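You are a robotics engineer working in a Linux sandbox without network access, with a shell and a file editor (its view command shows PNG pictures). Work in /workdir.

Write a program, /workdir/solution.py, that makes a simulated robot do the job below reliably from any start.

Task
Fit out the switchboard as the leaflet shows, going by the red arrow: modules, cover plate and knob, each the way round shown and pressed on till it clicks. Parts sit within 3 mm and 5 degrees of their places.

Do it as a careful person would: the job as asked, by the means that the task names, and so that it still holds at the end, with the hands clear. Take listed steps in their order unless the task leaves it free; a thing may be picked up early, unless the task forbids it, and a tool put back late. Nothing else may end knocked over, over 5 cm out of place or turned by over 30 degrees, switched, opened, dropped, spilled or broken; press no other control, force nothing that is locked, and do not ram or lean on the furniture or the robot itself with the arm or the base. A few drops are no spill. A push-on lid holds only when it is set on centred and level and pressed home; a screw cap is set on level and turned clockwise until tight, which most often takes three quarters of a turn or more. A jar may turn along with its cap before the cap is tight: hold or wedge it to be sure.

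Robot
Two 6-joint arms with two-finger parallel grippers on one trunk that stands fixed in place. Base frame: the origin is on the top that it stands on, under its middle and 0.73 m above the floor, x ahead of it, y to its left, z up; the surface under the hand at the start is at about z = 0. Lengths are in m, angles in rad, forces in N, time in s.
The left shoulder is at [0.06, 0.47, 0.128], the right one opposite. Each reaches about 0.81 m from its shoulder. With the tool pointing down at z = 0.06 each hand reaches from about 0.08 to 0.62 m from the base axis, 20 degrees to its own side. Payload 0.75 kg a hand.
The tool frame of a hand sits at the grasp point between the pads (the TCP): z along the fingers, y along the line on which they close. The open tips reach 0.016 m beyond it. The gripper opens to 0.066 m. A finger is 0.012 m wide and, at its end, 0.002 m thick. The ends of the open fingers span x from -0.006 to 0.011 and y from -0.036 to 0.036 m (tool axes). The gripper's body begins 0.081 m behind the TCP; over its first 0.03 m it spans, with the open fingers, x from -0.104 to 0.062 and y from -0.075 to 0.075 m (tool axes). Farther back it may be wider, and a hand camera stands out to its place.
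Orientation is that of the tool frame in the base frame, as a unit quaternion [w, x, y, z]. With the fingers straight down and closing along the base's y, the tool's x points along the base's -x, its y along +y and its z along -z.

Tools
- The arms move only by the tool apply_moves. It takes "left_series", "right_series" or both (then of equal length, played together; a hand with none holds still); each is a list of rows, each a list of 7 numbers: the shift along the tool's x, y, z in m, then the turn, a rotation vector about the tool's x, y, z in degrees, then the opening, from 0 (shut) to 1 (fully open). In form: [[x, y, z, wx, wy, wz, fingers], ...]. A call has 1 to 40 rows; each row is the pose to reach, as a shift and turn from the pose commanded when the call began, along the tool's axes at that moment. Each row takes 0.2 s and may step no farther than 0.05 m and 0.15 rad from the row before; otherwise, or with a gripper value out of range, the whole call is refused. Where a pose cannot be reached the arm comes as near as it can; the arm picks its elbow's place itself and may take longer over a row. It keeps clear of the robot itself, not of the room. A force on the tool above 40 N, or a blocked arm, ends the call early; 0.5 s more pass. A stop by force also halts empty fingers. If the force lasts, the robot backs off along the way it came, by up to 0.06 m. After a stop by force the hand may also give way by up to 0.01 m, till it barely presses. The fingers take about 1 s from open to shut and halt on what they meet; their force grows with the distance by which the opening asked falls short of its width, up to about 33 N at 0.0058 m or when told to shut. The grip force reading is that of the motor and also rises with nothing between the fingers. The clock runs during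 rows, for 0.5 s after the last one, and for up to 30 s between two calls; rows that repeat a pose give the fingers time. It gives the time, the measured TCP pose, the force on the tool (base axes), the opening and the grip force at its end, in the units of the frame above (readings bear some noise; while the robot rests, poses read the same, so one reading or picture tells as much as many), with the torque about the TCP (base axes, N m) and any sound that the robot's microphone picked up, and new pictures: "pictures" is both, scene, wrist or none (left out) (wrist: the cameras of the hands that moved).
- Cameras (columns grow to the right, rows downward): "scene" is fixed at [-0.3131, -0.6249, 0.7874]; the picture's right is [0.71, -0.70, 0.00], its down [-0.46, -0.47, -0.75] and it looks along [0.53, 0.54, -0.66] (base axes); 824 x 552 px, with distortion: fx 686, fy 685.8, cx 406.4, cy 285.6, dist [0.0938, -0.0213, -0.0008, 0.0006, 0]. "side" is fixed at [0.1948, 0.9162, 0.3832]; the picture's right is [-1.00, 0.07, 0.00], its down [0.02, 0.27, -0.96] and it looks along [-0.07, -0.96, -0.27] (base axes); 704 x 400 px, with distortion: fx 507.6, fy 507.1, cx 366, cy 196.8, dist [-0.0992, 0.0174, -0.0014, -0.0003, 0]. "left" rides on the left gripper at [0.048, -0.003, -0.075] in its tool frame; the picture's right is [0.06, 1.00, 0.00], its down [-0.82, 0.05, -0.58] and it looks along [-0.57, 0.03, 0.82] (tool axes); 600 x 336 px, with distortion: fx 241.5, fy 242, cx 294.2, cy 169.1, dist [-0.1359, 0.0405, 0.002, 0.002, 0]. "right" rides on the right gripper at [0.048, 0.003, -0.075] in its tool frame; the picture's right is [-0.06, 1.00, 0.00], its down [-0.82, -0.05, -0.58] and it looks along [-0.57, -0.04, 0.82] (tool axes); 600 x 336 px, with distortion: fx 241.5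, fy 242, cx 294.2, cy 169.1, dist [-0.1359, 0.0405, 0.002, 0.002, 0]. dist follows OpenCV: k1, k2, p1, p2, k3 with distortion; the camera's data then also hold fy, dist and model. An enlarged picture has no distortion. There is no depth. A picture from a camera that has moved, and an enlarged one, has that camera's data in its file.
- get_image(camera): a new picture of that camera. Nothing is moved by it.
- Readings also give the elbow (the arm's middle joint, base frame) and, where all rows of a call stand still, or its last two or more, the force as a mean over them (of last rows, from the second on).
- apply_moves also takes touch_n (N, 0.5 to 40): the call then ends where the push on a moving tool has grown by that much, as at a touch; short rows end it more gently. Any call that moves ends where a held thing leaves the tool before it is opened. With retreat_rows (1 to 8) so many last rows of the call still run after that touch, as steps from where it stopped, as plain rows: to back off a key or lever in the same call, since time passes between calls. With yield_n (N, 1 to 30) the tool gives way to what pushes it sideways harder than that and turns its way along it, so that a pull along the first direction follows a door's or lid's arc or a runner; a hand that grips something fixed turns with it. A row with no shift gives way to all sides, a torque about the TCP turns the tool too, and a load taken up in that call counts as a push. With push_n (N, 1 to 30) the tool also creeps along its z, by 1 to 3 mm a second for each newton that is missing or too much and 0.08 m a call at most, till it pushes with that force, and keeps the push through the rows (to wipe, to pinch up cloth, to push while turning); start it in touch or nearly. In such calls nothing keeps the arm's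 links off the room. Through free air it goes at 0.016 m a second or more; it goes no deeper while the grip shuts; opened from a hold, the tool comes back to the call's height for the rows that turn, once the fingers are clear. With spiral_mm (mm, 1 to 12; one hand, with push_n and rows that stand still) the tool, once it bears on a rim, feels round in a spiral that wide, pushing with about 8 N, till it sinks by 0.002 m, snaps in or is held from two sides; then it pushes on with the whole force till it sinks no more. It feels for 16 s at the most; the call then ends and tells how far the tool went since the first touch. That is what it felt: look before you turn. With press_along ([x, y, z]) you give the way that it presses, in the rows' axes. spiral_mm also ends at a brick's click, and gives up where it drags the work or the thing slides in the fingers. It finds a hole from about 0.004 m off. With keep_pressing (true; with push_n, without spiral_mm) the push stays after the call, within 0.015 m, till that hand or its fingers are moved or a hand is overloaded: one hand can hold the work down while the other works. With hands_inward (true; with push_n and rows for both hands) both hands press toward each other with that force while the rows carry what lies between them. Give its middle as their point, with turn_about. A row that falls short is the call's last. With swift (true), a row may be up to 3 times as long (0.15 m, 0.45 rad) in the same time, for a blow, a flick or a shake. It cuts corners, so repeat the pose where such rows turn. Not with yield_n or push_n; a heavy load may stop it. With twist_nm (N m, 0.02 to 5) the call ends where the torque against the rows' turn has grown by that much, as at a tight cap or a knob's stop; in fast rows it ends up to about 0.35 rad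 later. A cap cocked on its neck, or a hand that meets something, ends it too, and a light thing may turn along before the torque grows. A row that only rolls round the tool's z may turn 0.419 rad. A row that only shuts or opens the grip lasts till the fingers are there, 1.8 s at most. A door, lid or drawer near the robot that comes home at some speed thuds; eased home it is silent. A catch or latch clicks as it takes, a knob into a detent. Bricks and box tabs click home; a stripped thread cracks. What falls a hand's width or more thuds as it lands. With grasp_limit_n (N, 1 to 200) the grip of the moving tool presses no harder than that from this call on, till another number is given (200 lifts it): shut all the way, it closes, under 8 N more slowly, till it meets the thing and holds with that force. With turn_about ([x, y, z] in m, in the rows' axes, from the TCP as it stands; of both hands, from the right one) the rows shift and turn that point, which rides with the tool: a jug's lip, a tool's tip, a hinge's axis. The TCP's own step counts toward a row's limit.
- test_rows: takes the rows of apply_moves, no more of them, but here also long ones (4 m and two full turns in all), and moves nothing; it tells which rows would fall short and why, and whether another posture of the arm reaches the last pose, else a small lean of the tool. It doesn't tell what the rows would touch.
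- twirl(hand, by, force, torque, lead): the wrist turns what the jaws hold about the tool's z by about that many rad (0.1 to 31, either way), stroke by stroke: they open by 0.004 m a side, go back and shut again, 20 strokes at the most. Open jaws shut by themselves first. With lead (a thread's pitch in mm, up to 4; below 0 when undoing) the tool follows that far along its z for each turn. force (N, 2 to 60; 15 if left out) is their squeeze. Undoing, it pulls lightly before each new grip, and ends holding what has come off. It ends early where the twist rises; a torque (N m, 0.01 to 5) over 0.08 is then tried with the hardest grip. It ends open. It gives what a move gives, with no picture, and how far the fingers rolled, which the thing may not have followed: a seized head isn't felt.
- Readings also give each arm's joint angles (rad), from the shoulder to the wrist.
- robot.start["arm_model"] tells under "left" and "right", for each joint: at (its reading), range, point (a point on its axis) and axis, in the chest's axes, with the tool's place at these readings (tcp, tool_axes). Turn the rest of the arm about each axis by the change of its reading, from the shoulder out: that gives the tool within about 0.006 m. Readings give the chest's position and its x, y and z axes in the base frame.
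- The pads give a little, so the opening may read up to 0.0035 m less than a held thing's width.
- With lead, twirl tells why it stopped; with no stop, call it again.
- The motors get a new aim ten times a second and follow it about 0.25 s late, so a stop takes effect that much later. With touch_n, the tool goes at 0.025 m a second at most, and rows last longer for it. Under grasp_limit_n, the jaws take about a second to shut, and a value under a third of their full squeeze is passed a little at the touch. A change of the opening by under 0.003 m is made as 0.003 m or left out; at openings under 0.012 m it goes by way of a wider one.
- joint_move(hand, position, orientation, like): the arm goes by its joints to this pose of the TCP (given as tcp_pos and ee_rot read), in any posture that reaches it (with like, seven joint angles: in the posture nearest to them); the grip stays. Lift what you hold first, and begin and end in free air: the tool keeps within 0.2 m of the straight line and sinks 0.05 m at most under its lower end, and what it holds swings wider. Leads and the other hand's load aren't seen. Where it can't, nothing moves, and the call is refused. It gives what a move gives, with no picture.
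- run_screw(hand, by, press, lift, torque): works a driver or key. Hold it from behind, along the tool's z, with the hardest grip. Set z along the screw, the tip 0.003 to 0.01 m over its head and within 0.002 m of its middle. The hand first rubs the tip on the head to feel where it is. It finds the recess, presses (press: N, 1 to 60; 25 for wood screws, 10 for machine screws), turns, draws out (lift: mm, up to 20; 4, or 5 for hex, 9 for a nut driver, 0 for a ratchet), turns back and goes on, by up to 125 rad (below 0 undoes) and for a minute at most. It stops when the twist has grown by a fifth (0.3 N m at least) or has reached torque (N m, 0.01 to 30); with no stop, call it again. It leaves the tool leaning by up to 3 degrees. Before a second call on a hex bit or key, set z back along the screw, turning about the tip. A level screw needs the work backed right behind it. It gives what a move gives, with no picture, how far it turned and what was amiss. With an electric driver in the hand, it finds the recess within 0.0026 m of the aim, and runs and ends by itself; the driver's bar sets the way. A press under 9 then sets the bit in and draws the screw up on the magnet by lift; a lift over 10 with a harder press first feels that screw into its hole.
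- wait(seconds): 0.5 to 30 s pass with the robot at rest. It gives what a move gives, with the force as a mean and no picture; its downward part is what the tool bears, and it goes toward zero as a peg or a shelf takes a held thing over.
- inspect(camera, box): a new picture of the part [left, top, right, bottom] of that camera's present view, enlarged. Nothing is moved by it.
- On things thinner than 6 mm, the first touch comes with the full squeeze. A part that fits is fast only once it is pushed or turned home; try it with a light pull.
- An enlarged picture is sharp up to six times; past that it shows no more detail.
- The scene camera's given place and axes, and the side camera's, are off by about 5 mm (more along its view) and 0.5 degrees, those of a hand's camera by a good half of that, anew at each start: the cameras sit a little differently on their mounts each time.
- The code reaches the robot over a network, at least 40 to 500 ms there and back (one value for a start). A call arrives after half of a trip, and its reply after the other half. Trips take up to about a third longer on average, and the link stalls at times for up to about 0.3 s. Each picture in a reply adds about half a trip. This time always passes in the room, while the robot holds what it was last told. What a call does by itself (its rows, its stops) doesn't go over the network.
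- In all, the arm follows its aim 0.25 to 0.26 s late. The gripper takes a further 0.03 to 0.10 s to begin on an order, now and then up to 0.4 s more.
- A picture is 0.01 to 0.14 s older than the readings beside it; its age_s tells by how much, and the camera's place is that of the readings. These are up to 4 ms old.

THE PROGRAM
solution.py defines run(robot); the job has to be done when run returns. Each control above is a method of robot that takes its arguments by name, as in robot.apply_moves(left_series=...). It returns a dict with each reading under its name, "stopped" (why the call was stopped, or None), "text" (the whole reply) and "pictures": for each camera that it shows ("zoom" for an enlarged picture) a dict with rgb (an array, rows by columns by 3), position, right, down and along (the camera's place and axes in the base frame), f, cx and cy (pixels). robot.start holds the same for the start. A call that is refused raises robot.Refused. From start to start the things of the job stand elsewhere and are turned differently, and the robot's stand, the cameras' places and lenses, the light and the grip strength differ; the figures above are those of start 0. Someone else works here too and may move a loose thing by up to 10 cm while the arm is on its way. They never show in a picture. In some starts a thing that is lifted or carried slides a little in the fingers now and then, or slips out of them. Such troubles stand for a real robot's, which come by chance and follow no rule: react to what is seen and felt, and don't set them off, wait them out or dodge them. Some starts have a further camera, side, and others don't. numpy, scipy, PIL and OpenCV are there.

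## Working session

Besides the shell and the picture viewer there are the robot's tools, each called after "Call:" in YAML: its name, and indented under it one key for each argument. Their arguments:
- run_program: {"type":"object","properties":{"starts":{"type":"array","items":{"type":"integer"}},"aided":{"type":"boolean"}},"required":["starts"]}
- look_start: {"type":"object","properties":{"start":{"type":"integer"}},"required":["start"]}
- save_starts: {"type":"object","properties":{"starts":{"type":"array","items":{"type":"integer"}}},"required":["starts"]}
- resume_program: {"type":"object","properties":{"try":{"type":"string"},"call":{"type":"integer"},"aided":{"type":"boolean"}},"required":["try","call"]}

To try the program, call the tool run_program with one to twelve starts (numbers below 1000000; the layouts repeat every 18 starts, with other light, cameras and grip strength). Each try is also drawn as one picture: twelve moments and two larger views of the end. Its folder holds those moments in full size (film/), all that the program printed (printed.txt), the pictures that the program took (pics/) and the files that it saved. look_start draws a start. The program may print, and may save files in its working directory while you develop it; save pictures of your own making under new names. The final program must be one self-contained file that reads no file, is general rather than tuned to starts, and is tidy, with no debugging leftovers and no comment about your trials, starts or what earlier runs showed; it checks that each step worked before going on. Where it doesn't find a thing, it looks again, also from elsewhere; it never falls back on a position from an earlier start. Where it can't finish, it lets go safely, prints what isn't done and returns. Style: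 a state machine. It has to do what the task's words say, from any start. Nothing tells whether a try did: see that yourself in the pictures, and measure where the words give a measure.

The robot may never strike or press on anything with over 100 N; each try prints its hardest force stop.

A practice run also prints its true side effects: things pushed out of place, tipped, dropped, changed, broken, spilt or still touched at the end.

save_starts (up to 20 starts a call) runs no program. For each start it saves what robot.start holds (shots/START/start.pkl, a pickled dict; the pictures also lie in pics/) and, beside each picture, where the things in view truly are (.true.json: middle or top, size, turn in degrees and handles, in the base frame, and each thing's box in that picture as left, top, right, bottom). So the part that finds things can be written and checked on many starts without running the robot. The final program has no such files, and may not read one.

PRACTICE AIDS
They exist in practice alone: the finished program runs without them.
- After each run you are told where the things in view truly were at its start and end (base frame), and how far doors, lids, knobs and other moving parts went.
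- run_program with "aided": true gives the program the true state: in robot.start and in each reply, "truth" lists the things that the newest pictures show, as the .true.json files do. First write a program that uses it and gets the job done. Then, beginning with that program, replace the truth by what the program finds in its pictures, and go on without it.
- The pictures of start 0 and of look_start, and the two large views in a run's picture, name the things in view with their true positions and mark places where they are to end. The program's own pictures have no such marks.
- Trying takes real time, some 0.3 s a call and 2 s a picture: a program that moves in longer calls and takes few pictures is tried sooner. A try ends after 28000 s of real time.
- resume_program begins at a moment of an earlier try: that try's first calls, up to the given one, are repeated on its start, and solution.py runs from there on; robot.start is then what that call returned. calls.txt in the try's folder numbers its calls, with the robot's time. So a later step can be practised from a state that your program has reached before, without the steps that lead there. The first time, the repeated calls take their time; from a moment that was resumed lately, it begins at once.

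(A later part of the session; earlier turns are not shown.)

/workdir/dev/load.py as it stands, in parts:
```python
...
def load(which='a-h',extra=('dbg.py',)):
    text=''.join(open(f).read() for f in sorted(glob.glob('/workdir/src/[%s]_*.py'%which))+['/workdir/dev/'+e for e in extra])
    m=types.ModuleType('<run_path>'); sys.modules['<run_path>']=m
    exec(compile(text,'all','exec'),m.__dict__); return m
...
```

```bash
cd /workdir; cat src/c_vision.py src/d_parts.py
```

```text
# ------------------------------------------------------------------ vision

DARK = 25.0
PIXEL_NOISE = 1.5


def lookup(image, uv):
    """The image's values at any array of pixel positions."""
    flat = np.asarray(uv, np.float32).reshape(-1, 2)
    count = len(flat)
    flat = np.vstack([flat, np.zeros((-count % 1024 or 1024, 2), np.float32)]).reshape(-1, 1024, 2)
    values = cv2.remap(image, flat, None, cv2.INTER_LINEAR, borderMode=cv2.BORDER_REPLICATE)
    return values.reshape(-1, *image.shape[2:])[:count].reshape(*uv.shape[:-1], *image.shape[2:])


class Picture:
    """A picture with its lens and its camera's pose."""

    def __init__(self, data):
        self.rgb = np.asarray(data["rgb"])
        self.size = np.array(self.rgb.shape[1::-1])
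        self.focal = np.array([data["f"], data.get("fy", data["f"])], float)
        self.centre = np.array([data["cx"], data["cy"]], float)
        self.distortion = np.array(data.get("dist", np.zeros(5)), float)
        axes = np.column_stack([data["right"], data["down"], data["along"]])
        self.pose = pose(Rotation.from_matrix(axes).as_matrix(), data["position"])
        self.smooth = cv2.GaussianBlur(self.rgb.astype(np.float32), (0, 0), 0.8)
        self.blind = np.zeros(self.rgb.shape[:2], np.float32)

    @property
    def eye(self):
        return self.pose[:3, 3]

    def project(self, points):
        points = (points - self.eye) @ self.pose[:3, :3]
        flat = points[..., :2] / np.maximum(points[..., 2:], 1e-3)
        if self.distortion.any():
            k1, k2, p1, p2, k3 = self.distortion
            x, y = flat[..., 0], flat[..., 1]
            r2 = np.minimum(x * x + y * y, 3.5)
            radial = 1 + r2 * (k1 + r2 * (k2 + r2 * k3))
            flat = np.stack([x * radial + 2 * p1 * x * y + p2 * (r2 + 2 * x * x),
                             y * radial + 2 * p2 * x * y + p1 * (r2 + 2 * y * y)], axis=-1)
        return flat * self.focal + self.centre

    def scale(self, points):
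        """Pixels to a millimetre at these points."""
        return MM * self.focal[0] / max(np.median((points - self.eye) @ self.pose[:3, 2]), 0.02)

    def shows(self, uv, border=3):
        inside = ((uv >= border) & (uv < self.size - 1 - border)).all(axis=-1)
        return inside & (lookup(self.blind, uv) < 0.5)

    def clear(self, points, others):
        """Which points are in the picture and not behind the other things, given as shapes with their poses."""
        clear = self.shows(self.project(points))
        for other, T in others:
            back = inv(T)
            clear &= ~hidden(move(back, self.eye), move(back, points), other.boxes, 1.2 * MM)
        return clear

    def without(self, shape, T):
        """A copy that is blind to the edges of a known thing, so that they are not taken for another's."""
        edges, picture = Edges(self, shape, T), copy.copy(self)
        ends = [self.project(move(T, edges.local + k * shape.spacing * MM * edges.along)) for k in (-0.6, 0.6)]
        picture.blind = cv2.polylines(self.blind.copy(), np.stack(ends, axis=1).round().astype(np.int32), False, 1.0,
                                      2 + int(2 * self.scale(T[:3, 3])))
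        return picture

    def colours(self, points):
        return lookup(self.smooth, self.project(points))


class Edges:
    """The edge points of a shape that a picture shows when the shape has the pose T."""

    def __init__(self, picture, shape, T, others=(), limit=None):
        eye = move(inv(T), picture.eye)
        seen, point, across = shape.outline(eye)
        index = np.flatnonzero(seen)
        index = index[~hidden(eye, point[index], shape.boxes)]
        facing = len(index)
        index = index[picture.clear(move(T, point[index]), others)]
        self.share = len(index) / max(facing, 1)
        if limit and len(index) > limit:
            index = index[np.linspace(0, len(index) - 1, limit).astype(int)]
        self.local, self.across, self.along = point[index], across[index], shape.along[index]
        self.tags, self.sign, self.weight = shape.tags[index], shape.sign[index], shape.weight[index]
        self.picture = picture

    def __len__(self):
        return len(self.local)

    def image(self, T):
        """Their pixels and outward normals."""
        uv, ahead, outside = (self.picture.project(move(T, self.local + step))
                              for step in (0, self.along * 1e-4, self.across * 1e-4))
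        normal = unit(ahead - uv)[:, ::-1] * [1, -1]
        return uv, normal * np.sign(dots(normal, outside - uv))[:, None]

    def measure(self, T, reach):
        """For each point: how far its edge moves with the pose, how far off the picture's edge lies, how strong
        that is, and how many pixels the reach (mm) of the search is."""
        uv, normal = self.image(T)
        points = move(T, self.local)
        reach = max(2.0, reach * self.picture.scale(points))
        steps = np.arange(-np.ceil(reach) - 4, np.ceil(reach) + 4.01, 0.5)
        line = uv[:, None] + steps[:, None] * normal[:, None]
        aside = normal[:, None, ::-1] * [1, -1]
        profile = sum(lookup(self.picture.smooth, line + k * aside) for k in (-1.5, 0, 1.5)) / 3
        change = gaussian_filter1d(profile, 1.4, axis=1, order=1) * 7
        change /= gaussian_filter1d(profile, 8, axis=1).mean(axis=2, keepdims=True) + DARK
        response = np.where(self.sign[:, None] == 0, np.sqrt((change ** 2).mean(axis=2)),
                            change.mean(axis=2) * self.sign[:, None])
        peak = np.zeros(response.shape, bool)
        peak[:, 1:-1] = (response[:, 1:-1] >= response[:, :-2]) & (response[:, 1:-1] > response[:, 2:])
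        peak &= (np.abs(steps) <= reach) & (response > 0)
        merit = np.where(peak, np.sqrt(np.abs(response)) * np.exp(-0.5 * (steps / (0.7 * reach)) ** 2), 0)
        rows, best = np.arange(len(uv)), np.clip(merit.argmax(axis=1), 1, len(steps) - 2)
        before, at, after = (response[rows, best + k] for k in (-1, 0, 1))
        offset = steps[best] + 0.5 * np.clip(0.5 * (after - before) / np.maximum(2 * at - before - after, 1e-6), -1, 1)
        found = merit.max(axis=1) > 0
        linear = np.stack([dots(self.picture.project(points + 1e-5 * axis) - uv, normal) / 1e-5
                           for axis in np.eye(3)], axis=1)
        return (np.c_[linear, np.cross(points - T[:3, 3], linear)], np.where(found, offset, 0),
                np.where(found, at, 0), np.full(len(uv), reach))


def stiffness(shifts, turns):
    """How firmly a pose is held: the inverse variances for these spreads (mm, degrees) along the axes."""
    return np.diag(np.r_[np.multiply(shifts, MM) * np.ones(3), np.multiply(turns, DEG) * np.ones(3)] ** -2.0)


class Fit:
    """A shape's pose, refined until its edges lie on those of one or more pictures.

    quality is the share of its edge points that found an edge, seen the share of them in view, and weight how
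    much these count in all.
    """

    def __init__(self, pictures, shape, T, hold, reaches, others=(), limit=400):
        self.pose, self.quality, self.seen, self.weight = T, 0.0, 0.0, 0.0
        self.tags, self.hits = np.array([]), np.array([])
        for reach in reaches:
            views = [Edges(picture, shape, self.pose, others, limit) for picture in pictures]
            views = [edges for edges in views if len(edges) >= 8]
            if not views:
                return
            rows, offsets, strengths, width = map(np.concatenate, zip(*(e.measure(self.pose, reach) for e in views)))
            weights = np.concatenate([edges.weight for edges in views])
            trust = np.clip((strengths - 0.03) / 0.15, 0, 1)
            left = offsets
            for scale in (0.6, 0.4, 0.3, 0.25, 0.25):
                weighed = rows.T * (weights * trust / (1 + (left / (scale * width)) ** 2) ** 2) / PIXEL_NOISE ** 2
                step = np.linalg.solve(weighed @ rows + hold, weighed @ offsets + hold @ gap(self.pose, T))
                left = offsets - rows @ step
            self.pose = nudge(self.pose, step)
        self.tags = np.concatenate([edges.tags for edges in views])
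        self.hits = trust * np.exp(-(left / (0.6 * width)) ** 2)
        self.quality, self.weight = np.average(self.hits, weights=weights, returned=True)
        self.seen = max(edges.share for edges in views)

    @property
    def merit(self):
        """How much speaks for this pose: a few good edges count for less than many."""
        return (self.quality - 0.4) * self.weight if self.quality > 0.4 else self.quality - 0.4

    def beats(self, other, margin):
        return self.merit > other.merit + margin * other.weight * (other.quality > 0.4)

    def share(self, tag):
        """The quality of the edges with this tag; None if hardly any of them are in view."""
        chosen = self.tags == tag
        return float(self.hits[chosen].mean()) if chosen.sum() >= 6 else None


def best_fit(fits):
    return max(fits, key=lambda fit: fit.merit)


class Plan:
    """A picture redrawn on a plane, with how strong an edge of each direction is at each place."""

    WAYS = 16

    def __init__(self, picture, plane, half, step):
        self.plane, self.eye, self.step, self.middle = plane, picture.eye, step, int(half / step)
        size = 2 * self.middle + 1
        axis = (np.arange(2 * size) - size + 0.5) * step / 2
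        uv = picture.project(move(plane, np.stack([*np.meshgrid(axis, axis), np.zeros((2 * size,) * 2)], axis=-1)))
        self.visible = cv2.erode(picture.shows(uv).astype(np.uint8), np.ones((5, 5), np.uint8))[::2, ::2] > 0
        level = cv2.GaussianBlur(np.log(lookup(picture.smooth, uv) + DARK), (0, 0), 1.0)
        level = cv2.resize(level, (size, size), interpolation=cv2.INTER_AREA)
        right, down = (cv2.Sobel(level, cv2.CV_32F, *way, scale=0.25) for way in ((1, 0), (0, 1)))
        signed, unsigned = [], []
        for angle in np.arange(self.WAYS) * 2 * np.pi / self.WAYS:
            cos, sin = float(np.cos(angle)), float(np.sin(angle))
            change, askew = right * cos + down * sin, np.sqrt(((down * cos - right * sin) ** 2).mean(axis=-1))
            signed.append(self.spread(change.mean(axis=-1) - askew))
            unsigned.append(self.spread(np.sqrt((change ** 2).mean(axis=-1)) - askew))
        self.maps = np.array([unsigned, signed, np.roll(signed, self.WAYS // 2, axis=0)])

    def spread(self, response):
        response = np.tanh(np.maximum(response, 0) / 0.15)
        response = 0.5 * response + 0.5 * cv2.dilate(response, np.ones((3, 3), np.uint8))
        return np.where(self.visible, response, np.float32(0.25))

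    def project(self, points):
        eye, rays = move(inv(self.plane), self.eye), (points - self.eye) @ self.plane[:3, :3]
        return (eye - rays * eye[2] / rays[..., 2:])[..., :2] / self.step + self.middle

    def clear(self, points, others):
        return np.ones(len(points), bool)

    def probes(self, shape, T):
        """The sign, direction, place and weight of some edge points of a shape."""
        edges = Edges(self, shape, T, limit=90)
        uv, normal = edges.image(T)
        ways = np.round(np.arctan2(normal[:, 1], normal[:, 0]) * self.WAYS / (2 * np.pi)).astype(int) % self.WAYS
        return edges.sign.astype(int), ways, np.round(uv).astype(int), edges.weight / edges.weight.sum()

    def scores(self, shape, T, shifts):
        """How well a shape matches at each of these shifts from a pose."""
        signs, ways, uv, weights = self.probes(shape, T)
        steps = np.round(self.project(T[:3, 3] + shifts) - self.project(T[:3, 3])).astype(int)
        u, v = np.clip(uv + steps[:, None], 0, 2 * self.middle).transpose(2, 0, 1)
        return self.maps[signs, ways, v, u] @ weights

    def sweep(self, shape, poses, half, count, taken=()):
        """Slides the shape over the plane in each of the poses. Returns the best scores with their poses."""
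        span = int(half / self.step)
        size, room = 2 * span + 1, self.middle - span
        best, chosen = np.zeros((size, size), np.float32), np.zeros((size, size), int)
        for number, T in enumerate(poses):
            signs, ways, uv, weights = self.probes(shape, T)
            score = np.zeros_like(best)
            for sign, way, (u, v), weight in zip(signs, ways, np.clip(uv - span, 0, 2 * room), weights):
                score = cv2.scaleAdd(self.maps[sign, way, v:v + size, u:u + size], weight, score)
            chosen[score > best] = number
            best = np.maximum(best, score)
        for point in taken:
            u, v = self.project(point) - room
            cv2.circle(best, (int(u), int(v)), int(15 * MM / self.step), 0, -1)
        finds = []
        while len(finds) < count and best.max() > 0.3:
            v, u = np.unravel_index(best.argmax(), best.shape)
            offset = self.plane[:3, :2] @ [u - span, v - span] * self.step
            finds.append((float(best[v, u]), moved(poses[chosen[v, u]], offset)))
            cv2.circle(best, (int(u), int(v)), 5, 0, -1)
        return finds


# ------------------------------------------------------------------- parts

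PITCH, ROW, HEAD, BODY, LENGTH = 22.6, 37.0, 12.0, 18.0, 45.0
ROWS = ((ROW, (("switch", 1), ("switch", 1), ("switch", 1), ("switch", 1), ("regulator", 2))),
        (-ROW, (("indicator", 1), ("socket", 2), ("charger", 2), ("blank", 1))))
DECK_HEIGHT = 55.5
SHAFT = 11.0


def slots():
    """Kind, middle and width in pitches of each slot, in the leaflet's order."""
    for y, row in ROWS:
        x = -3 * PITCH
        for kind, width in row:
            yield kind, x + width * PITCH / 2, y, width
            x += width * PITCH


def base_shape():
    """The origin is the middle of the deck."""
    shape = Shape("base", 4.0)
    shape.rectangle(0, 0, 160.3, 140.3, 0, +1, 1.0, "rim")
    shape.block(166.1, 146.1, -33.7, 0, 0.8, -1, 0.7, "box")
    shape.block(249.6, 209.4, -DECK_HEIGHT, -33.7, 2.3, 0, 0.5, "board")
    for _, x, y, width in slots():
        shape.rectangle(x, y, width * PITCH - 3.25, 37.4, 0, +1, 1.0, "slot")
    arrow = ((-4.8, -25), (4.8, -25), (4.8, 0), (13.3, 0), (0, 25.2), (-13.3, 0), (-4.8, 0))
    shape.polygon([(x - 108, y, -33.6) for x, y in arrow], 0, 1.0, "arrow")
    for x in (-60, 60):
        shape.circle(x, 0, 3.4, 0.5, -1, 0.3, "screw")
    return shape.close()


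def module_shape(kind):
    """The origin is the middle of the head's top face."""
    shape = Shape(kind, 2.0)
    width = PITCH * (2 if kind in ("regulator", "socket", "charger") else 1)
    shape.block(width - 0.62, LENGTH, -HEAD, 0, 1.0, 0 if kind in ("charger", "blank") else -1, 1.0, "head")
    shape.block(width - 4.65, 35.85, -HEAD - BODY, -HEAD, 0.3, 0, 0.7, "body", skip_top=True)
    neck = [np.array([i * (width - 4.65) / 2, j * 17.9, -HEAD]) for i, j in CORNERS]
    for start, end in zip(neck, np.roll(neck, -1, 0)):
        shape.line(start, end, EZ, unit(np.cross(end - start, EZ)), +1, 0.2 if kind == "charger" else 1.0, "neck")
    if kind == "switch":
        def on_rocker(x, y, lift=0.0):
            return x, y, 2.35 - 0.069 * y + lift
        shape.solid((-9.3, -19.7, 0), (9.3, 0, 2.3))
        shape.solid((-9.3, 0, 0), (9.3, 19.7, 1.0))
        shape.polygon([on_rocker(9.35 * i, 19.8 * j) for i, j in CORNERS], -1, 0.2, "rocker")
        shape.polygon([on_rocker(5.92 * i, 14.08 + 2.95 * j, 0.2) for i, j in CORNERS], +1, 1.5, "mark")
    elif kind == "indicator":
        shape.block(14.8, 27.8, 0, 3.1, 1.4, 0, 1.0, "mark")
    elif kind == "socket":
        for x, y, radius in ((0, 12.55, 4.62), (-8.9, -9, 3.78), (8.9, -9, 3.78)):
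            shape.circle(x, y, radius, 0.35, +1, 1.5, "mark")
    elif kind == "charger":
        for y in (-9, 9):
            shape.rectangle(0, y, 17.2, 8.2, 0.6, -1, 1.5, "mark")
    elif kind == "blank":
        top = [np.array([i * (width / 2 - 0.6), j * (LENGTH / 2 - 0.3), -0.3]) for i, j in CORNERS]
        for start, end in zip(top, np.roll(top, -1, 0)):
            shape.line(start, end, EZ, unit(np.cross(end - start, EZ)), 0, 0.4, "crease")
    elif kind == "regulator":
        for i, j in itertools.product((-1, 1), repeat=2):
            shape.circle(16.05 * i, 9.4 * j, 1.38, 0.1, +1, 0.7, "dot")
        shape.polygon([(0, 15, 0.1), (3.4, 21.35, 0.1), (-3.4, 21.35, 0.1)], +1, 2.0, "mark")
        shape.solid((-3, -3, 0), (3, 3, SHAFT))
    return shape.close()


def plate_shape():
    """The origin is the middle of the top face. From close by, only its far end tells how far along it lies."""
    shape = Shape("plate", 3.0)
    shape.slides = (0, 4, -4, 8, -8, 12, -12, 16, -16)
    half_x, half_y = 68.5, 23.6
    frames = ((0, 92, 82, 1), (ROW, half_x, half_y, -1), (-ROW, half_x, half_y, -1))
    for (y, width, length, outward), (z, face) in itertools.product(frames, ((0, EZ), (-10, -EZ))):
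        corners = [np.array([i * width, y + j * length, z]) for i, j in CORNERS]
        for start, end in zip(corners, np.roll(corners, -1, 0)):
            out = outward * unit(np.cross(end - start, EZ))
            shape.line(start, end, out, face, 0, 1 + abs(out[0]), "edge", out, 0.6)
            if outward < 0 and z == 0 and out[0]:
                shape.line(start, end, EZ, out, 0, 0.7, "crease")
    for low, high in ((-82, -ROW - half_y), (half_y - ROW, ROW - half_y), (ROW + half_y, 82)):
        shape.solid((-91.7, low + 0.3, -9.7), (91.7, high - 0.3, -0.3))
    for low, high in ((-92, -half_x), (half_x, 92)):
        shape.solid((low + 0.3, -81.7, -9.7), (high - 0.3, 81.7, -0.3))
    return shape.close()


def knob_shape(kind):
    """The origin is the middle of the top face. A drum is a knob without its mark, for when it has fallen."""
    shape = Shape(kind, 1.5)
    for angle in np.arange(56) * 2 * np.pi / 56:
        out, before, after = (rot(EZ * (angle + k * np.pi / 56)) @ EX for k in (0, -1, 1))
        for z, face in ((0, EZ), (-16, -EZ)):
            shape.add(13.4 * out + z * EZ, np.cross(EZ, out), out, face, +1, 1.0, "rim", out, 0.8)
        if kind == "drum":
            shape.line(13.4 * out, 13.4 * out - 16 * EZ, out, before, +1, 1.0, "side", after, inset=2)
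    if kind == "knob":
        shape.rectangle(0, 7.26, 2.7, 10.8, 0.65, -1, 2.0, "mark")
    for x, y in ((12.3, 5), (9.4, 9.4), (5, 12.3)):
        shape.solid((-x, -y, -15.7), (x, y, -0.3))
    return shape.close()


def leaflet_shape():
    """The origin is the middle of its foot."""
    shape = Shape("leaflet", 8.0)
    shape.polygon([(-210, 0, 0), (210, 0, 0), (210, 303, 0), (-210, 303, 0)], 0)
    return shape.close()


def finger_shape(width):
    """The origin is midway between the fingers' ends, the axes are the tool's."""
    shape = Shape("fingers", 1.5)
    half = width / 2 / MM
    for k in (-1, 1):
        near, far = (4.93, k * (half - 0.07), 0), (-4.93, k * (half - 0.07), 0)
        shape.line(near, far, EZ, (1, 0, -1), +1)
        shape.line(far, (-17.64, k * (half + 3.48), -35), (-1, -k, 0), (1, 0, -1), +1)
        shape.line((4.93, k * (half + 1.89), 0), (9.34, k * (half + 11.51), -22), (1, k, 1), (1, 0, -1), +1)
    return shape.close()


def hide_fingers(picture, hand, width):
    """Marks the fingers of a hand as blind in a picture from its camera."""
    half = width / 2 / MM
    outlines = ([(-5, 0, 0), (5, 0, 0), (5, 2, 0), (15, 24, -50), (-30, 60, -70), (-30, 7, -70)],
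                [(26, 5, -60), (26, 60, -60), (-30, 120, -70), (-30, 7, -70)])
    for k, outline in itertools.product((-1, 1), outlines):
        corners = (np.array(outline, float) + half * EY) * [MM, k * MM, MM]
        points = np.concatenate([np.linspace(a, b, 8) for a, b in zip(corners, np.roll(corners, -1, 0))])
        cv2.fillPoly(picture.blind, [np.round(picture.project(move(hand, points))).astype(np.int32)], 1.0)
    size = 2 * int(2 + picture.focal[0] * 0.006) + 1
    picture.blind = cv2.dilate(picture.blind, np.ones((size, size), np.uint8))


SHAPES = {kind: module_shape(kind) for kind, *_ in slots()}
SHAPES.update(plate=plate_shape(), knob=knob_shape("knob"), drum=knob_shape("drum"), leaflet=leaflet_shape())
```

```bash
cd /workdir; cat dev/ed.py dev/load.py dev/t31.py dev/build.py dev/dbg.py dev/trace.py; ls shots/15 shots/15/pics; python3 - <<'E'
import json,glob
for s in range(18):
    f=glob.glob(f'shots/{s}/pics/*scene*.true.json')[0]
    d=json.load(open(f))
    things = d if isinstance(d,list) else d.get('things',d)
    if s==15: print(json.dumps(things)[:2500])
E
```

```text
def sub(f,a,b,n=1):
    f=f if '/' in f else __import__('glob').glob('/workdir/src/%s_*.py'%f)[0]
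    s=open(f).read(); assert s.count(a)>=1,(f,a); assert n==0 or s.count(a)==1,('many',f,a); open(f,'w').write(s.replace(a,b))
def between(f,a,b,new):
    f=f if '/' in f else __import__('glob').glob('/workdir/src/%s_*.py'%f)[0]
    s=open(f).read(); i=s.index(a); j=s.index(b,i) if b else len(s); open(f,'w').write(s[:i]+new+s[j:])
import sys,types,pickle,glob,numpy as np
def load(which='a-h',extra=('dbg.py',)):
    text=''.join(open(f).read() for f in sorted(glob.glob('/workdir/src/[%s]_*.py'%which))+['/workdir/dev/'+e for e in extra])
    m=types.ModuleType('<run_path>'); sys.modules['<run_path>']=m
    exec(compile(text,'all','exec'),m.__dict__); return m
def job(m,path):
    d=pickle.load(open(path,'rb')); j=m.Job.__new__(m.Job); vars(j).update(d); return j
import sys,json,os; sys.path.insert(0,'/workdir/dev')
from load import *
from PIL import Image
m=load(); np_=np
st=pickle.load(open('/workdir/shots/0/start.pkl','rb'))
class R: start=st
NOM={s:m.Arm(R,s).mount for s in ('left','right')}
def pic(path):
    d=json.load(open(path+'.json')); d['rgb']=np.array(Image.open(path+'.png').convert('RGB')); return m.Picture(d)
def finger_pics(r):
    out=[]
    for f in sorted(glob.glob(r+'/pics/0[01]*_zoom.json'))[:2]:
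        p=pic(f[:-5]); side='left' if p.eye[1]>0 else 'right'; out.append((side,p,p.pose@NOM[side]))
    return out
if __name__=='__main__':
    os.makedirs('/tmp/f',exist_ok=True); os.chdir('/tmp/f'); os.system('rm -f /tmp/f/*')
    for r in sys.argv[1:]:
        for side,p,hand in finger_pics('/workdir/runs/'+r):
            shape=m.finger_shape(0.066)
            fit=m.Fit([p],shape,hand,m.stiffness(3,0.4),(5,4,3,2,1.5,1,0.6,0.5))
            M=m.inv(fit.pose)@p.pose
            print(r,side,'q%.2f'%fit.quality,(M[:3,3]*1000).round(1))
            m.draw(p,[(shape,fit.pose)],r+side)
import sys,glob,os
files=sorted(glob.glob('/workdir/src/[%s]_*.py'%sys.argv[1]))+['/workdir/dev/'+f for f in sys.argv[2:] if f.endswith('.py')]
text=''.join(open(f).read() for f in files)
if 'trace.py' in sys.argv: text+='\nRESUME=None;ONLY=None;DROPS={};DROP_AT=(1,12);FALLEN_FIRST=False;LIMIT=2400\n'+''.join(a+'\n' for a in sys.argv[2:] if '=' in a)
open('/workdir/solution.py','w').write(text)
compile(text,'s','exec')

import pickle
from PIL import Image
np.set_printoptions(suppress=True,linewidth=200,precision=2)
COUNT=[0]
def draw(pic,items,name='d',scale=1):
    im=np.clip(255*(pic.rgb/255.)**0.7,0,255).astype(np.uint8)
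    for it in items:
        shape,T=it[:2]; e=Edges(pic,shape,T,it[2] if len(it)>2 else ())
        if len(e)==0: continue
        uv,n=e.image(T)
        for u,s in zip(uv,e.sign):
            cv2.circle(im,tuple((u*16).astype(int)),14,{1:(255,255,0),-1:(255,0,255),0:(0,255,255)}[int(s)],-1,cv2.LINE_AA,4)
    COUNT[0]+=1
    Image.fromarray(im).save('d%03d_%s.jpg'%(COUNT[0],name),quality=88)
def fmt(tw): return 'mm %s deg %s'%((tw[:3]/MM).round(2),(tw[3:]/DEG).round(2))
def extra(r): return [l for l in r['text'].split('\n') if not l.startswith(('left_','right_','chest','time','left joints','right joints','truth'))]

import time, traceback, os
T0=time.time()
def mm(v): return np.round(np.asarray(v)/MM,1)
def ls(v,n=1): return str(np.round(np.asarray(v,float),n).tolist()).replace(', ',' ')
def wrapm(cls,name,after=None,before=None):
    f=getattr(cls,name)
    @functools.wraps(f)
    def g(self,*a,**k):
        b=before(self,*a,**k) if before else None
        r=f(self,*a,**k)
        if after: after(self,r,b,*a,**k)
        return r
    setattr(cls,name,g)
CALLS=[0]; LAST={}; DROP=[None]
class Counting:
    def __init__(s,r): s.r=r; s.start=r.start; s.Refused=r.Refused
    def __getattr__(s,n):
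        def f(**k):
            CALLS[0]+=1; out=getattr(s.r,n)(**k)
            if n!='test_rows':
                e=[l for l in extra(out) if not l.startswith('stops so') and (n=='apply_moves' or l.startswith('heard'))]
                if e: log('   !',str(e)[:150])
            if out.get('truth'): LAST['truth']=out['truth']
            return out
        return f
LOGF=open('trace.txt','w')
def log(*a): print(*a,file=LOGF,flush=True)
def desc(T): return '%s y%d t%d'%(ls(T[:3,3]/MM),round(heading(T[:3,0])/DEG),round(tilt(T)/DEG))
_fa=find_again
def find_again(picture,shape,T,half,others=()):
    f=_fa(picture,shape,T,half,others); name=shape.kind
    draw(picture,[(shape,f.pose,others)],name)
    g=gap(T,f.pose); log('   see',COUNT[0],name,'q%.2f v%.2f'%(f.quality,f.seen),ls(g[:3]/MM),ls(g[3:]/DEG)); return f
_s=search
def search(pictures,shape,place,half,rests,count=3,taken=(),others=()):
    kind=shape.kind; t=time.time(); r=_s(pictures,shape,place,half,rests,count,taken,others)
    if r or half<0.05 or len(pictures)>1:
        for picture in pictures if r or len(pictures)==1 else (): draw(picture,[(shape,f.pose,others) for f in r[:3 if len(rests)==1 else 1]],'search_'+kind)
        log('   search',COUNT[0],kind,ls(place/MM,0),'p%d n%d %.0fs'%(len(pictures),len(rests),time.time()-t),' | '.join('%.2f %s'%(f.quality,desc(f.pose)) for f in r[:4 if len(rests)==1 else 2]))
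    return r
def after_views(j,pictures,b):
    ps=[copy.copy(p) for p in pictures]
    for p in ps: p.smooth=None; p.blind=p.blind.astype(np.uint8)
    truth(j.robot.robot.r,j)
    pickle.dump((ps,j.step.kind,j.base,j.assembly,j.floor,j.loose,LAST.get('all')),open('lost%04d.pkl'%CALLS[0],'wb'))
wrapm(Job,'base_views',after_views)
def rel(job):
    st=job.step; seat=job.move.goal; P=inv(seat)@job.arm.pose@job.move.held@shift(z=job.part.shape.low[2])
    return '%s %s F%s'%(ls(mm(P[:3,3]-(0,0,st.entry+job.part.shape.low[2]))),ls(rotvec(P[:3,:3])/DEG),ls(job.arm.force,0))
JOB=[]
def after_desc(a,r,b,T,learn=0):
    j=JOB[0]
    log('   descend',learn,rel(j) if j.holds() else ls(gap(T,a.pose)[:3]/MM))
wrapm(Arm,'descend',after_desc)
wrapm(Arm,'sink',lambda a,r,b,T: log('   sink',rel(JOB[0])))
wrapm(Arm,'push',lambda a,r,b,T,F: log('   push',F,ls(mm(gap(T,a.pose)[:3])),ls(a.force,0)))
wrapm(Arm,'grip',lambda a,r,b,w: log('   grip',mm(w),mm(a.width)))
wrapm(Arm,'settle',lambda a,r,b,T,*x: log('   settle',ls(gap(T,a.pose)[:3]/MM),ls(a.force,0)))
wrapm(Arm,'clears_robot',lambda a,r,b,*x: r or log('   blocked by robot'))
wrapm(Job,'at_seat',lambda j,r,b: log('   off',None if r is None else ls(gap(j.base@j.step.seat,r)/([MM]*3+[DEG]*3))))
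wrapm(Planner,'plan',lambda p,r,b,part,*x: log('   plan %s %.1fs'%(p.arm.side,time.time()-b),r and '%s w%d/%d z%s x%s'%('seat' if r.seats else 'bench '+desc(r.goal),r.width/MM,r.opening/MM,ls((part.pose@inv(r.held))[:3,2],2),ls((part.pose@inv(r.held))[:3,0]))),lambda *a: time.time())
RNG=np.random.default_rng(); _drive=Arm.drive
def drive(a,order,speed=0.2,rest=1):
    j=JOB[0]
    if DROP[0] is not None and j.holds() and a is j.arm and j.move and j.part in j.loose:
        length=norm(gap(a.forward(a.order)[0],a.forward(order)[0])[:3])/speed+0.5
        if DROP[0]<length:
            _drive(a,a.order+(order-a.order)*DROP[0]/length,speed,0); DROP[0]=None
            log('   DROP',j.part.kind,desc(inv(j.base)@a.pose@j.move.held))
            a.opening=j.move.width+0.012
            try: _drive(a,a.order+(order-a.order)*0.05,speed,1)
            except Trouble: pass
            a.opening=0; _drive(a,a.order); raise Trouble('test drop')
        DROP[0]-=length
    _drive(a,order,speed,rest)
Arm.drive=drive
def truth(robot,job):
    r=robot.get_image(camera='scene'); CALLS[0]+=1
    LAST['all']=r.get('truth')
    log('   truth',*['%s y%d t%d'%(ls(np.array(t['centre'])/MM,0),t['yaw'],t['tilt']) for t in r.get('truth',[]) if job.steps and job.step.kind in t['name'].replace('regulator knob','knob') and 'board' not in t['name']])
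def run(robot):
    import sys,types
    m=types.ModuleType(Job.__module__); m.__dict__.update(globals()); sys.modules[Job.__module__]=m
    job = Job(Counting(robot)); JOB.append(job)
    state = job.get_ready; armed=set(); notes=[]
    only=ONLY[RNG.integers(len(ONLY))] if ONLY and isinstance(ONLY[0],tuple) else ONLY
    if RESUME:
        saved=pickle.load(open(RESUME,'rb')); name=saved.pop('state'); heard=saved.pop('heard'); vars(job).update(saved); job.robot=Listener(Counting(robot)); job.robot.heard=heard
        for a in job.arms: a.robot=job.robot
        state=getattr(job,name); job.plan_search()
    globals()['print']=lambda *a,**k: __import__('builtins').print(*a,**{'file':LOGF,**k})
    while state:
        name=state.__name__
        if only and name=='choose': job.steps=[s for i,s in enumerate(job.steps) if i in only]; only=None
        if name not in('choose','survey','resume'): log('%s %s call %d t %.0f'%(name,job.steps[0].kind if job.steps else '',CALLS[0],time.time()-T0))
        if name in ('approach','insert','press','recover') and time.time()-T0<LIMIT:
            d=dict(vars(job)); d.pop('robot'); d['agenda']=[]; d['state']=name; d['heard']=job.robot.heard
            keep=[(a.robot,a.lens.smooth) for a in job.arms]; sm=job.scene.smooth; job.scene.smooth=None
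            for a in job.arms: a.robot=None; a.lens.smooth=None; a.reply={}
            pickle.dump(d,open('job%04d.pkl'%CALLS[0],'wb')); job.scene.smooth=sm
            for a,r in zip(job.arms,keep): a.robot,a.lens.smooth=r
        if name=='insert' and job.step not in armed:
            armed.add(job.step); DROP[0]=RNG.uniform(*DROP_AT) if RNG.random()<DROPS.get(job.step.kind,DROPS.get('*',0)) else None
        if name=='press': DROP[0]=None
        if time.time()-T0>LIMIT: notes.append('TIME'); break
        try:
            state = state()
        except (Trouble, robot.Refused) as trouble:
            log('TROUBLE',trouble,[ '%s:%d'%(f.name,f.lineno) for f in traceback.extract_tb(trouble.__traceback__) if f.name not in('g','drive')][1:])
            job.trouble, state = trouble, job.recover
            notes.append('%s:%s'%(job.step.kind if job.steps else '','slip' if 'left the tool' in str(trouble) else str(trouble)[:34])); truth(robot,job)
    __import__('builtins').print('real %.0f s'%(time.time()-T0),'left',len(job.steps),dict(job.robot.heard),notes)
shots/15:
pics
start.pkl

shots/15/pics:
000_left.json
000_left.png
000_left.true.json
000_right.json
000_right.png
000_right.true.json
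000_scene.json
000_scene.png
000_scene.true.json
000_side.json
000_side.png
000_side.true.json
[{"name": "switchboard base", "centre": [0.184, 0.005, 0.032], "size": [0.25, 0.21, 0.056], "yaw": -90.0, "tilt": 0, "foot_top_z": [0.004, 0.06], "box": [362, 265, 517, 398]}, {"name": "white switch module", "centre": [0.334, 0.084, 0.015], "size": [0.022, 0.045, 0.034], "yaw": 144.0, "tilt": 83, "foot_top_z": [0.002, 0.028], "box": [460, 259, 476, 281]}, {"name": "white switch module", "centre": [0.314, 0.245, 0.021], "size": [0.022, 0.045, 0.034], "yaw": -90.0, "tilt": 0, "foot_top_z": [0.004, 0.038], "box": [409, 222, 429, 242]}, {"name": "white switch module", "centre": [0.229, 0.185, 0.021], "size": [0.022, 0.045, 0.034], "yaw": -90.0, "tilt": 0, "foot_top_z": [0.004, 0.038], "box": [393, 251, 415, 273]}, {"name": "white switch module", "centre": [0.229, 0.245, 0.021], "size": [0.022, 0.045, 0.034], "yaw": -90.0, "tilt": 0, "foot_top_z": [0.004, 0.038], "box": [379, 237, 400, 257]}, {"name": "red indicator module", "centre": [0.314, 0.305, 0.021], "size": [0.022, 0.045, 0.033], "yaw": -90.0, "tilt": 0, "foot_top_z": [0.004, 0.037], "box": [394, 208, 414, 228]}, {"name": "grey blank module", "centre": [0.229, 0.305, 0.019], "size": [0.022, 0.045, 0.03], "yaw": -90.0, "tilt": 0, "foot_top_z": [0.004, 0.034], "box": [365, 222, 385, 242]}, {"name": "white socket module", "centre": [0.139, 0.26, 0.019], "size": [0.044, 0.045, 0.03], "yaw": -90.0, "tilt": 0, "foot_top_z": [0.004, 0.034], "box": [339, 246, 366, 273]}, {"name": "black charger module", "centre": [0.109, -0.18, 0.019], "size": [0.044, 0.045, 0.03], "yaw": -90.0, "tilt": 0, "foot_top_z": [0.004, 0.034], "box": [451, 392, 485, 429]}, {"name": "cream regulator module", "centre": [0.139, 0.18, 0.025], "size": [0.044, 0.045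, 0.041], "yaw": -90.0, "tilt": 0, "foot_top_z": [0.004, 0.045], "box": [358, 268, 387, 295]}, {"name": "gold cover plate", "centre": [0.264, -0.245, 0.021], "size": [0.184, 0.164, 0.01], "yaw": -90.0, "tilt": 0, "foot_top_z": [0.016, 0.026], "box": [487, 336, 625, 459]}, {"name": "black regulator knob", "centre": [0.048, -0.328, 0.008], "size": [0.027, 0.027, 0.016], "yaw": 65.0, "tilt": 0, "foot_top_z": [0.0, 0.016], "box": [488, 492, 505, 513]}]
```

View /workdir/start0/pics/000_scene.png

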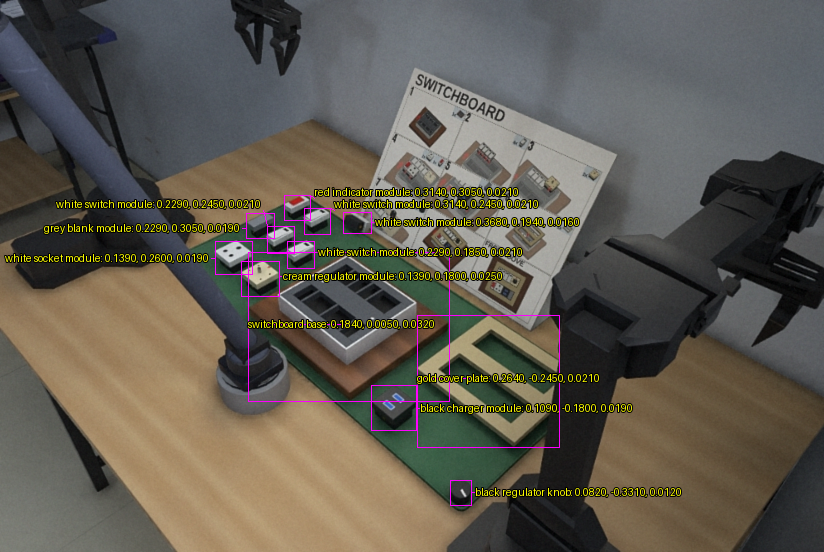

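```bash
cd /workdir; python3 - <<'E'
import glob,re,numpy as np
F=[]
for f in glob.glob('runs/02[3-9]_*/trace.txt'):
    for l in open(f):
        m=re.match(r'\s+settle \[(.*?)\] \[(.*?)\]',l)
        if m: F.append([*map(float,m.group(1).split()),*map(float,m.group(2).split())])
F=np.array(F); print(len(F)); print(np.percentile(F[:,5],[0,1,10,50,90,99,99.5,100])); print(F[F[:,5]>9])
E
ls runs | tail -20; cat runs/031*/trace.txt | head -40
```

```text
1470
[-5.    -4.    -2.     1.     3.     4.    13.655 34.   ]
[[-0.   1.7  1.2 -1.  -3.  28. ]
 [ 1.4  0.8  1.6 -0.   1.  13. ]
 [-3.9  2.6  3.  -7.   3.  17. ]
 [-1.9  2.   1.5 -7.   3.  23. ]
 [ 0.8 -1.5 -1.5 -5.   1.  14. ]
 [ 2.1 -0.1  2.5  0.   1.  17. ]
 [ 1.3  0.   1.9 -6.  -3.  17. ]
 [ 5.8 -1.3  3.9  8.   0.  34. ]
 [ 1.1 -0.8  1.2 -5.  -0.  16. ]]
027_start1
027_start11
027_start13
027_start15
027_start17
027_start8
028_start11
028_start20
028_start33
028_start53
028_start66
028_start88
029_start19
029_start33
029_start40
029_start61
029_start82
029_start99
030_start99
031_start99cat: 'runs/031*/trace.txt': No such file or directory
```

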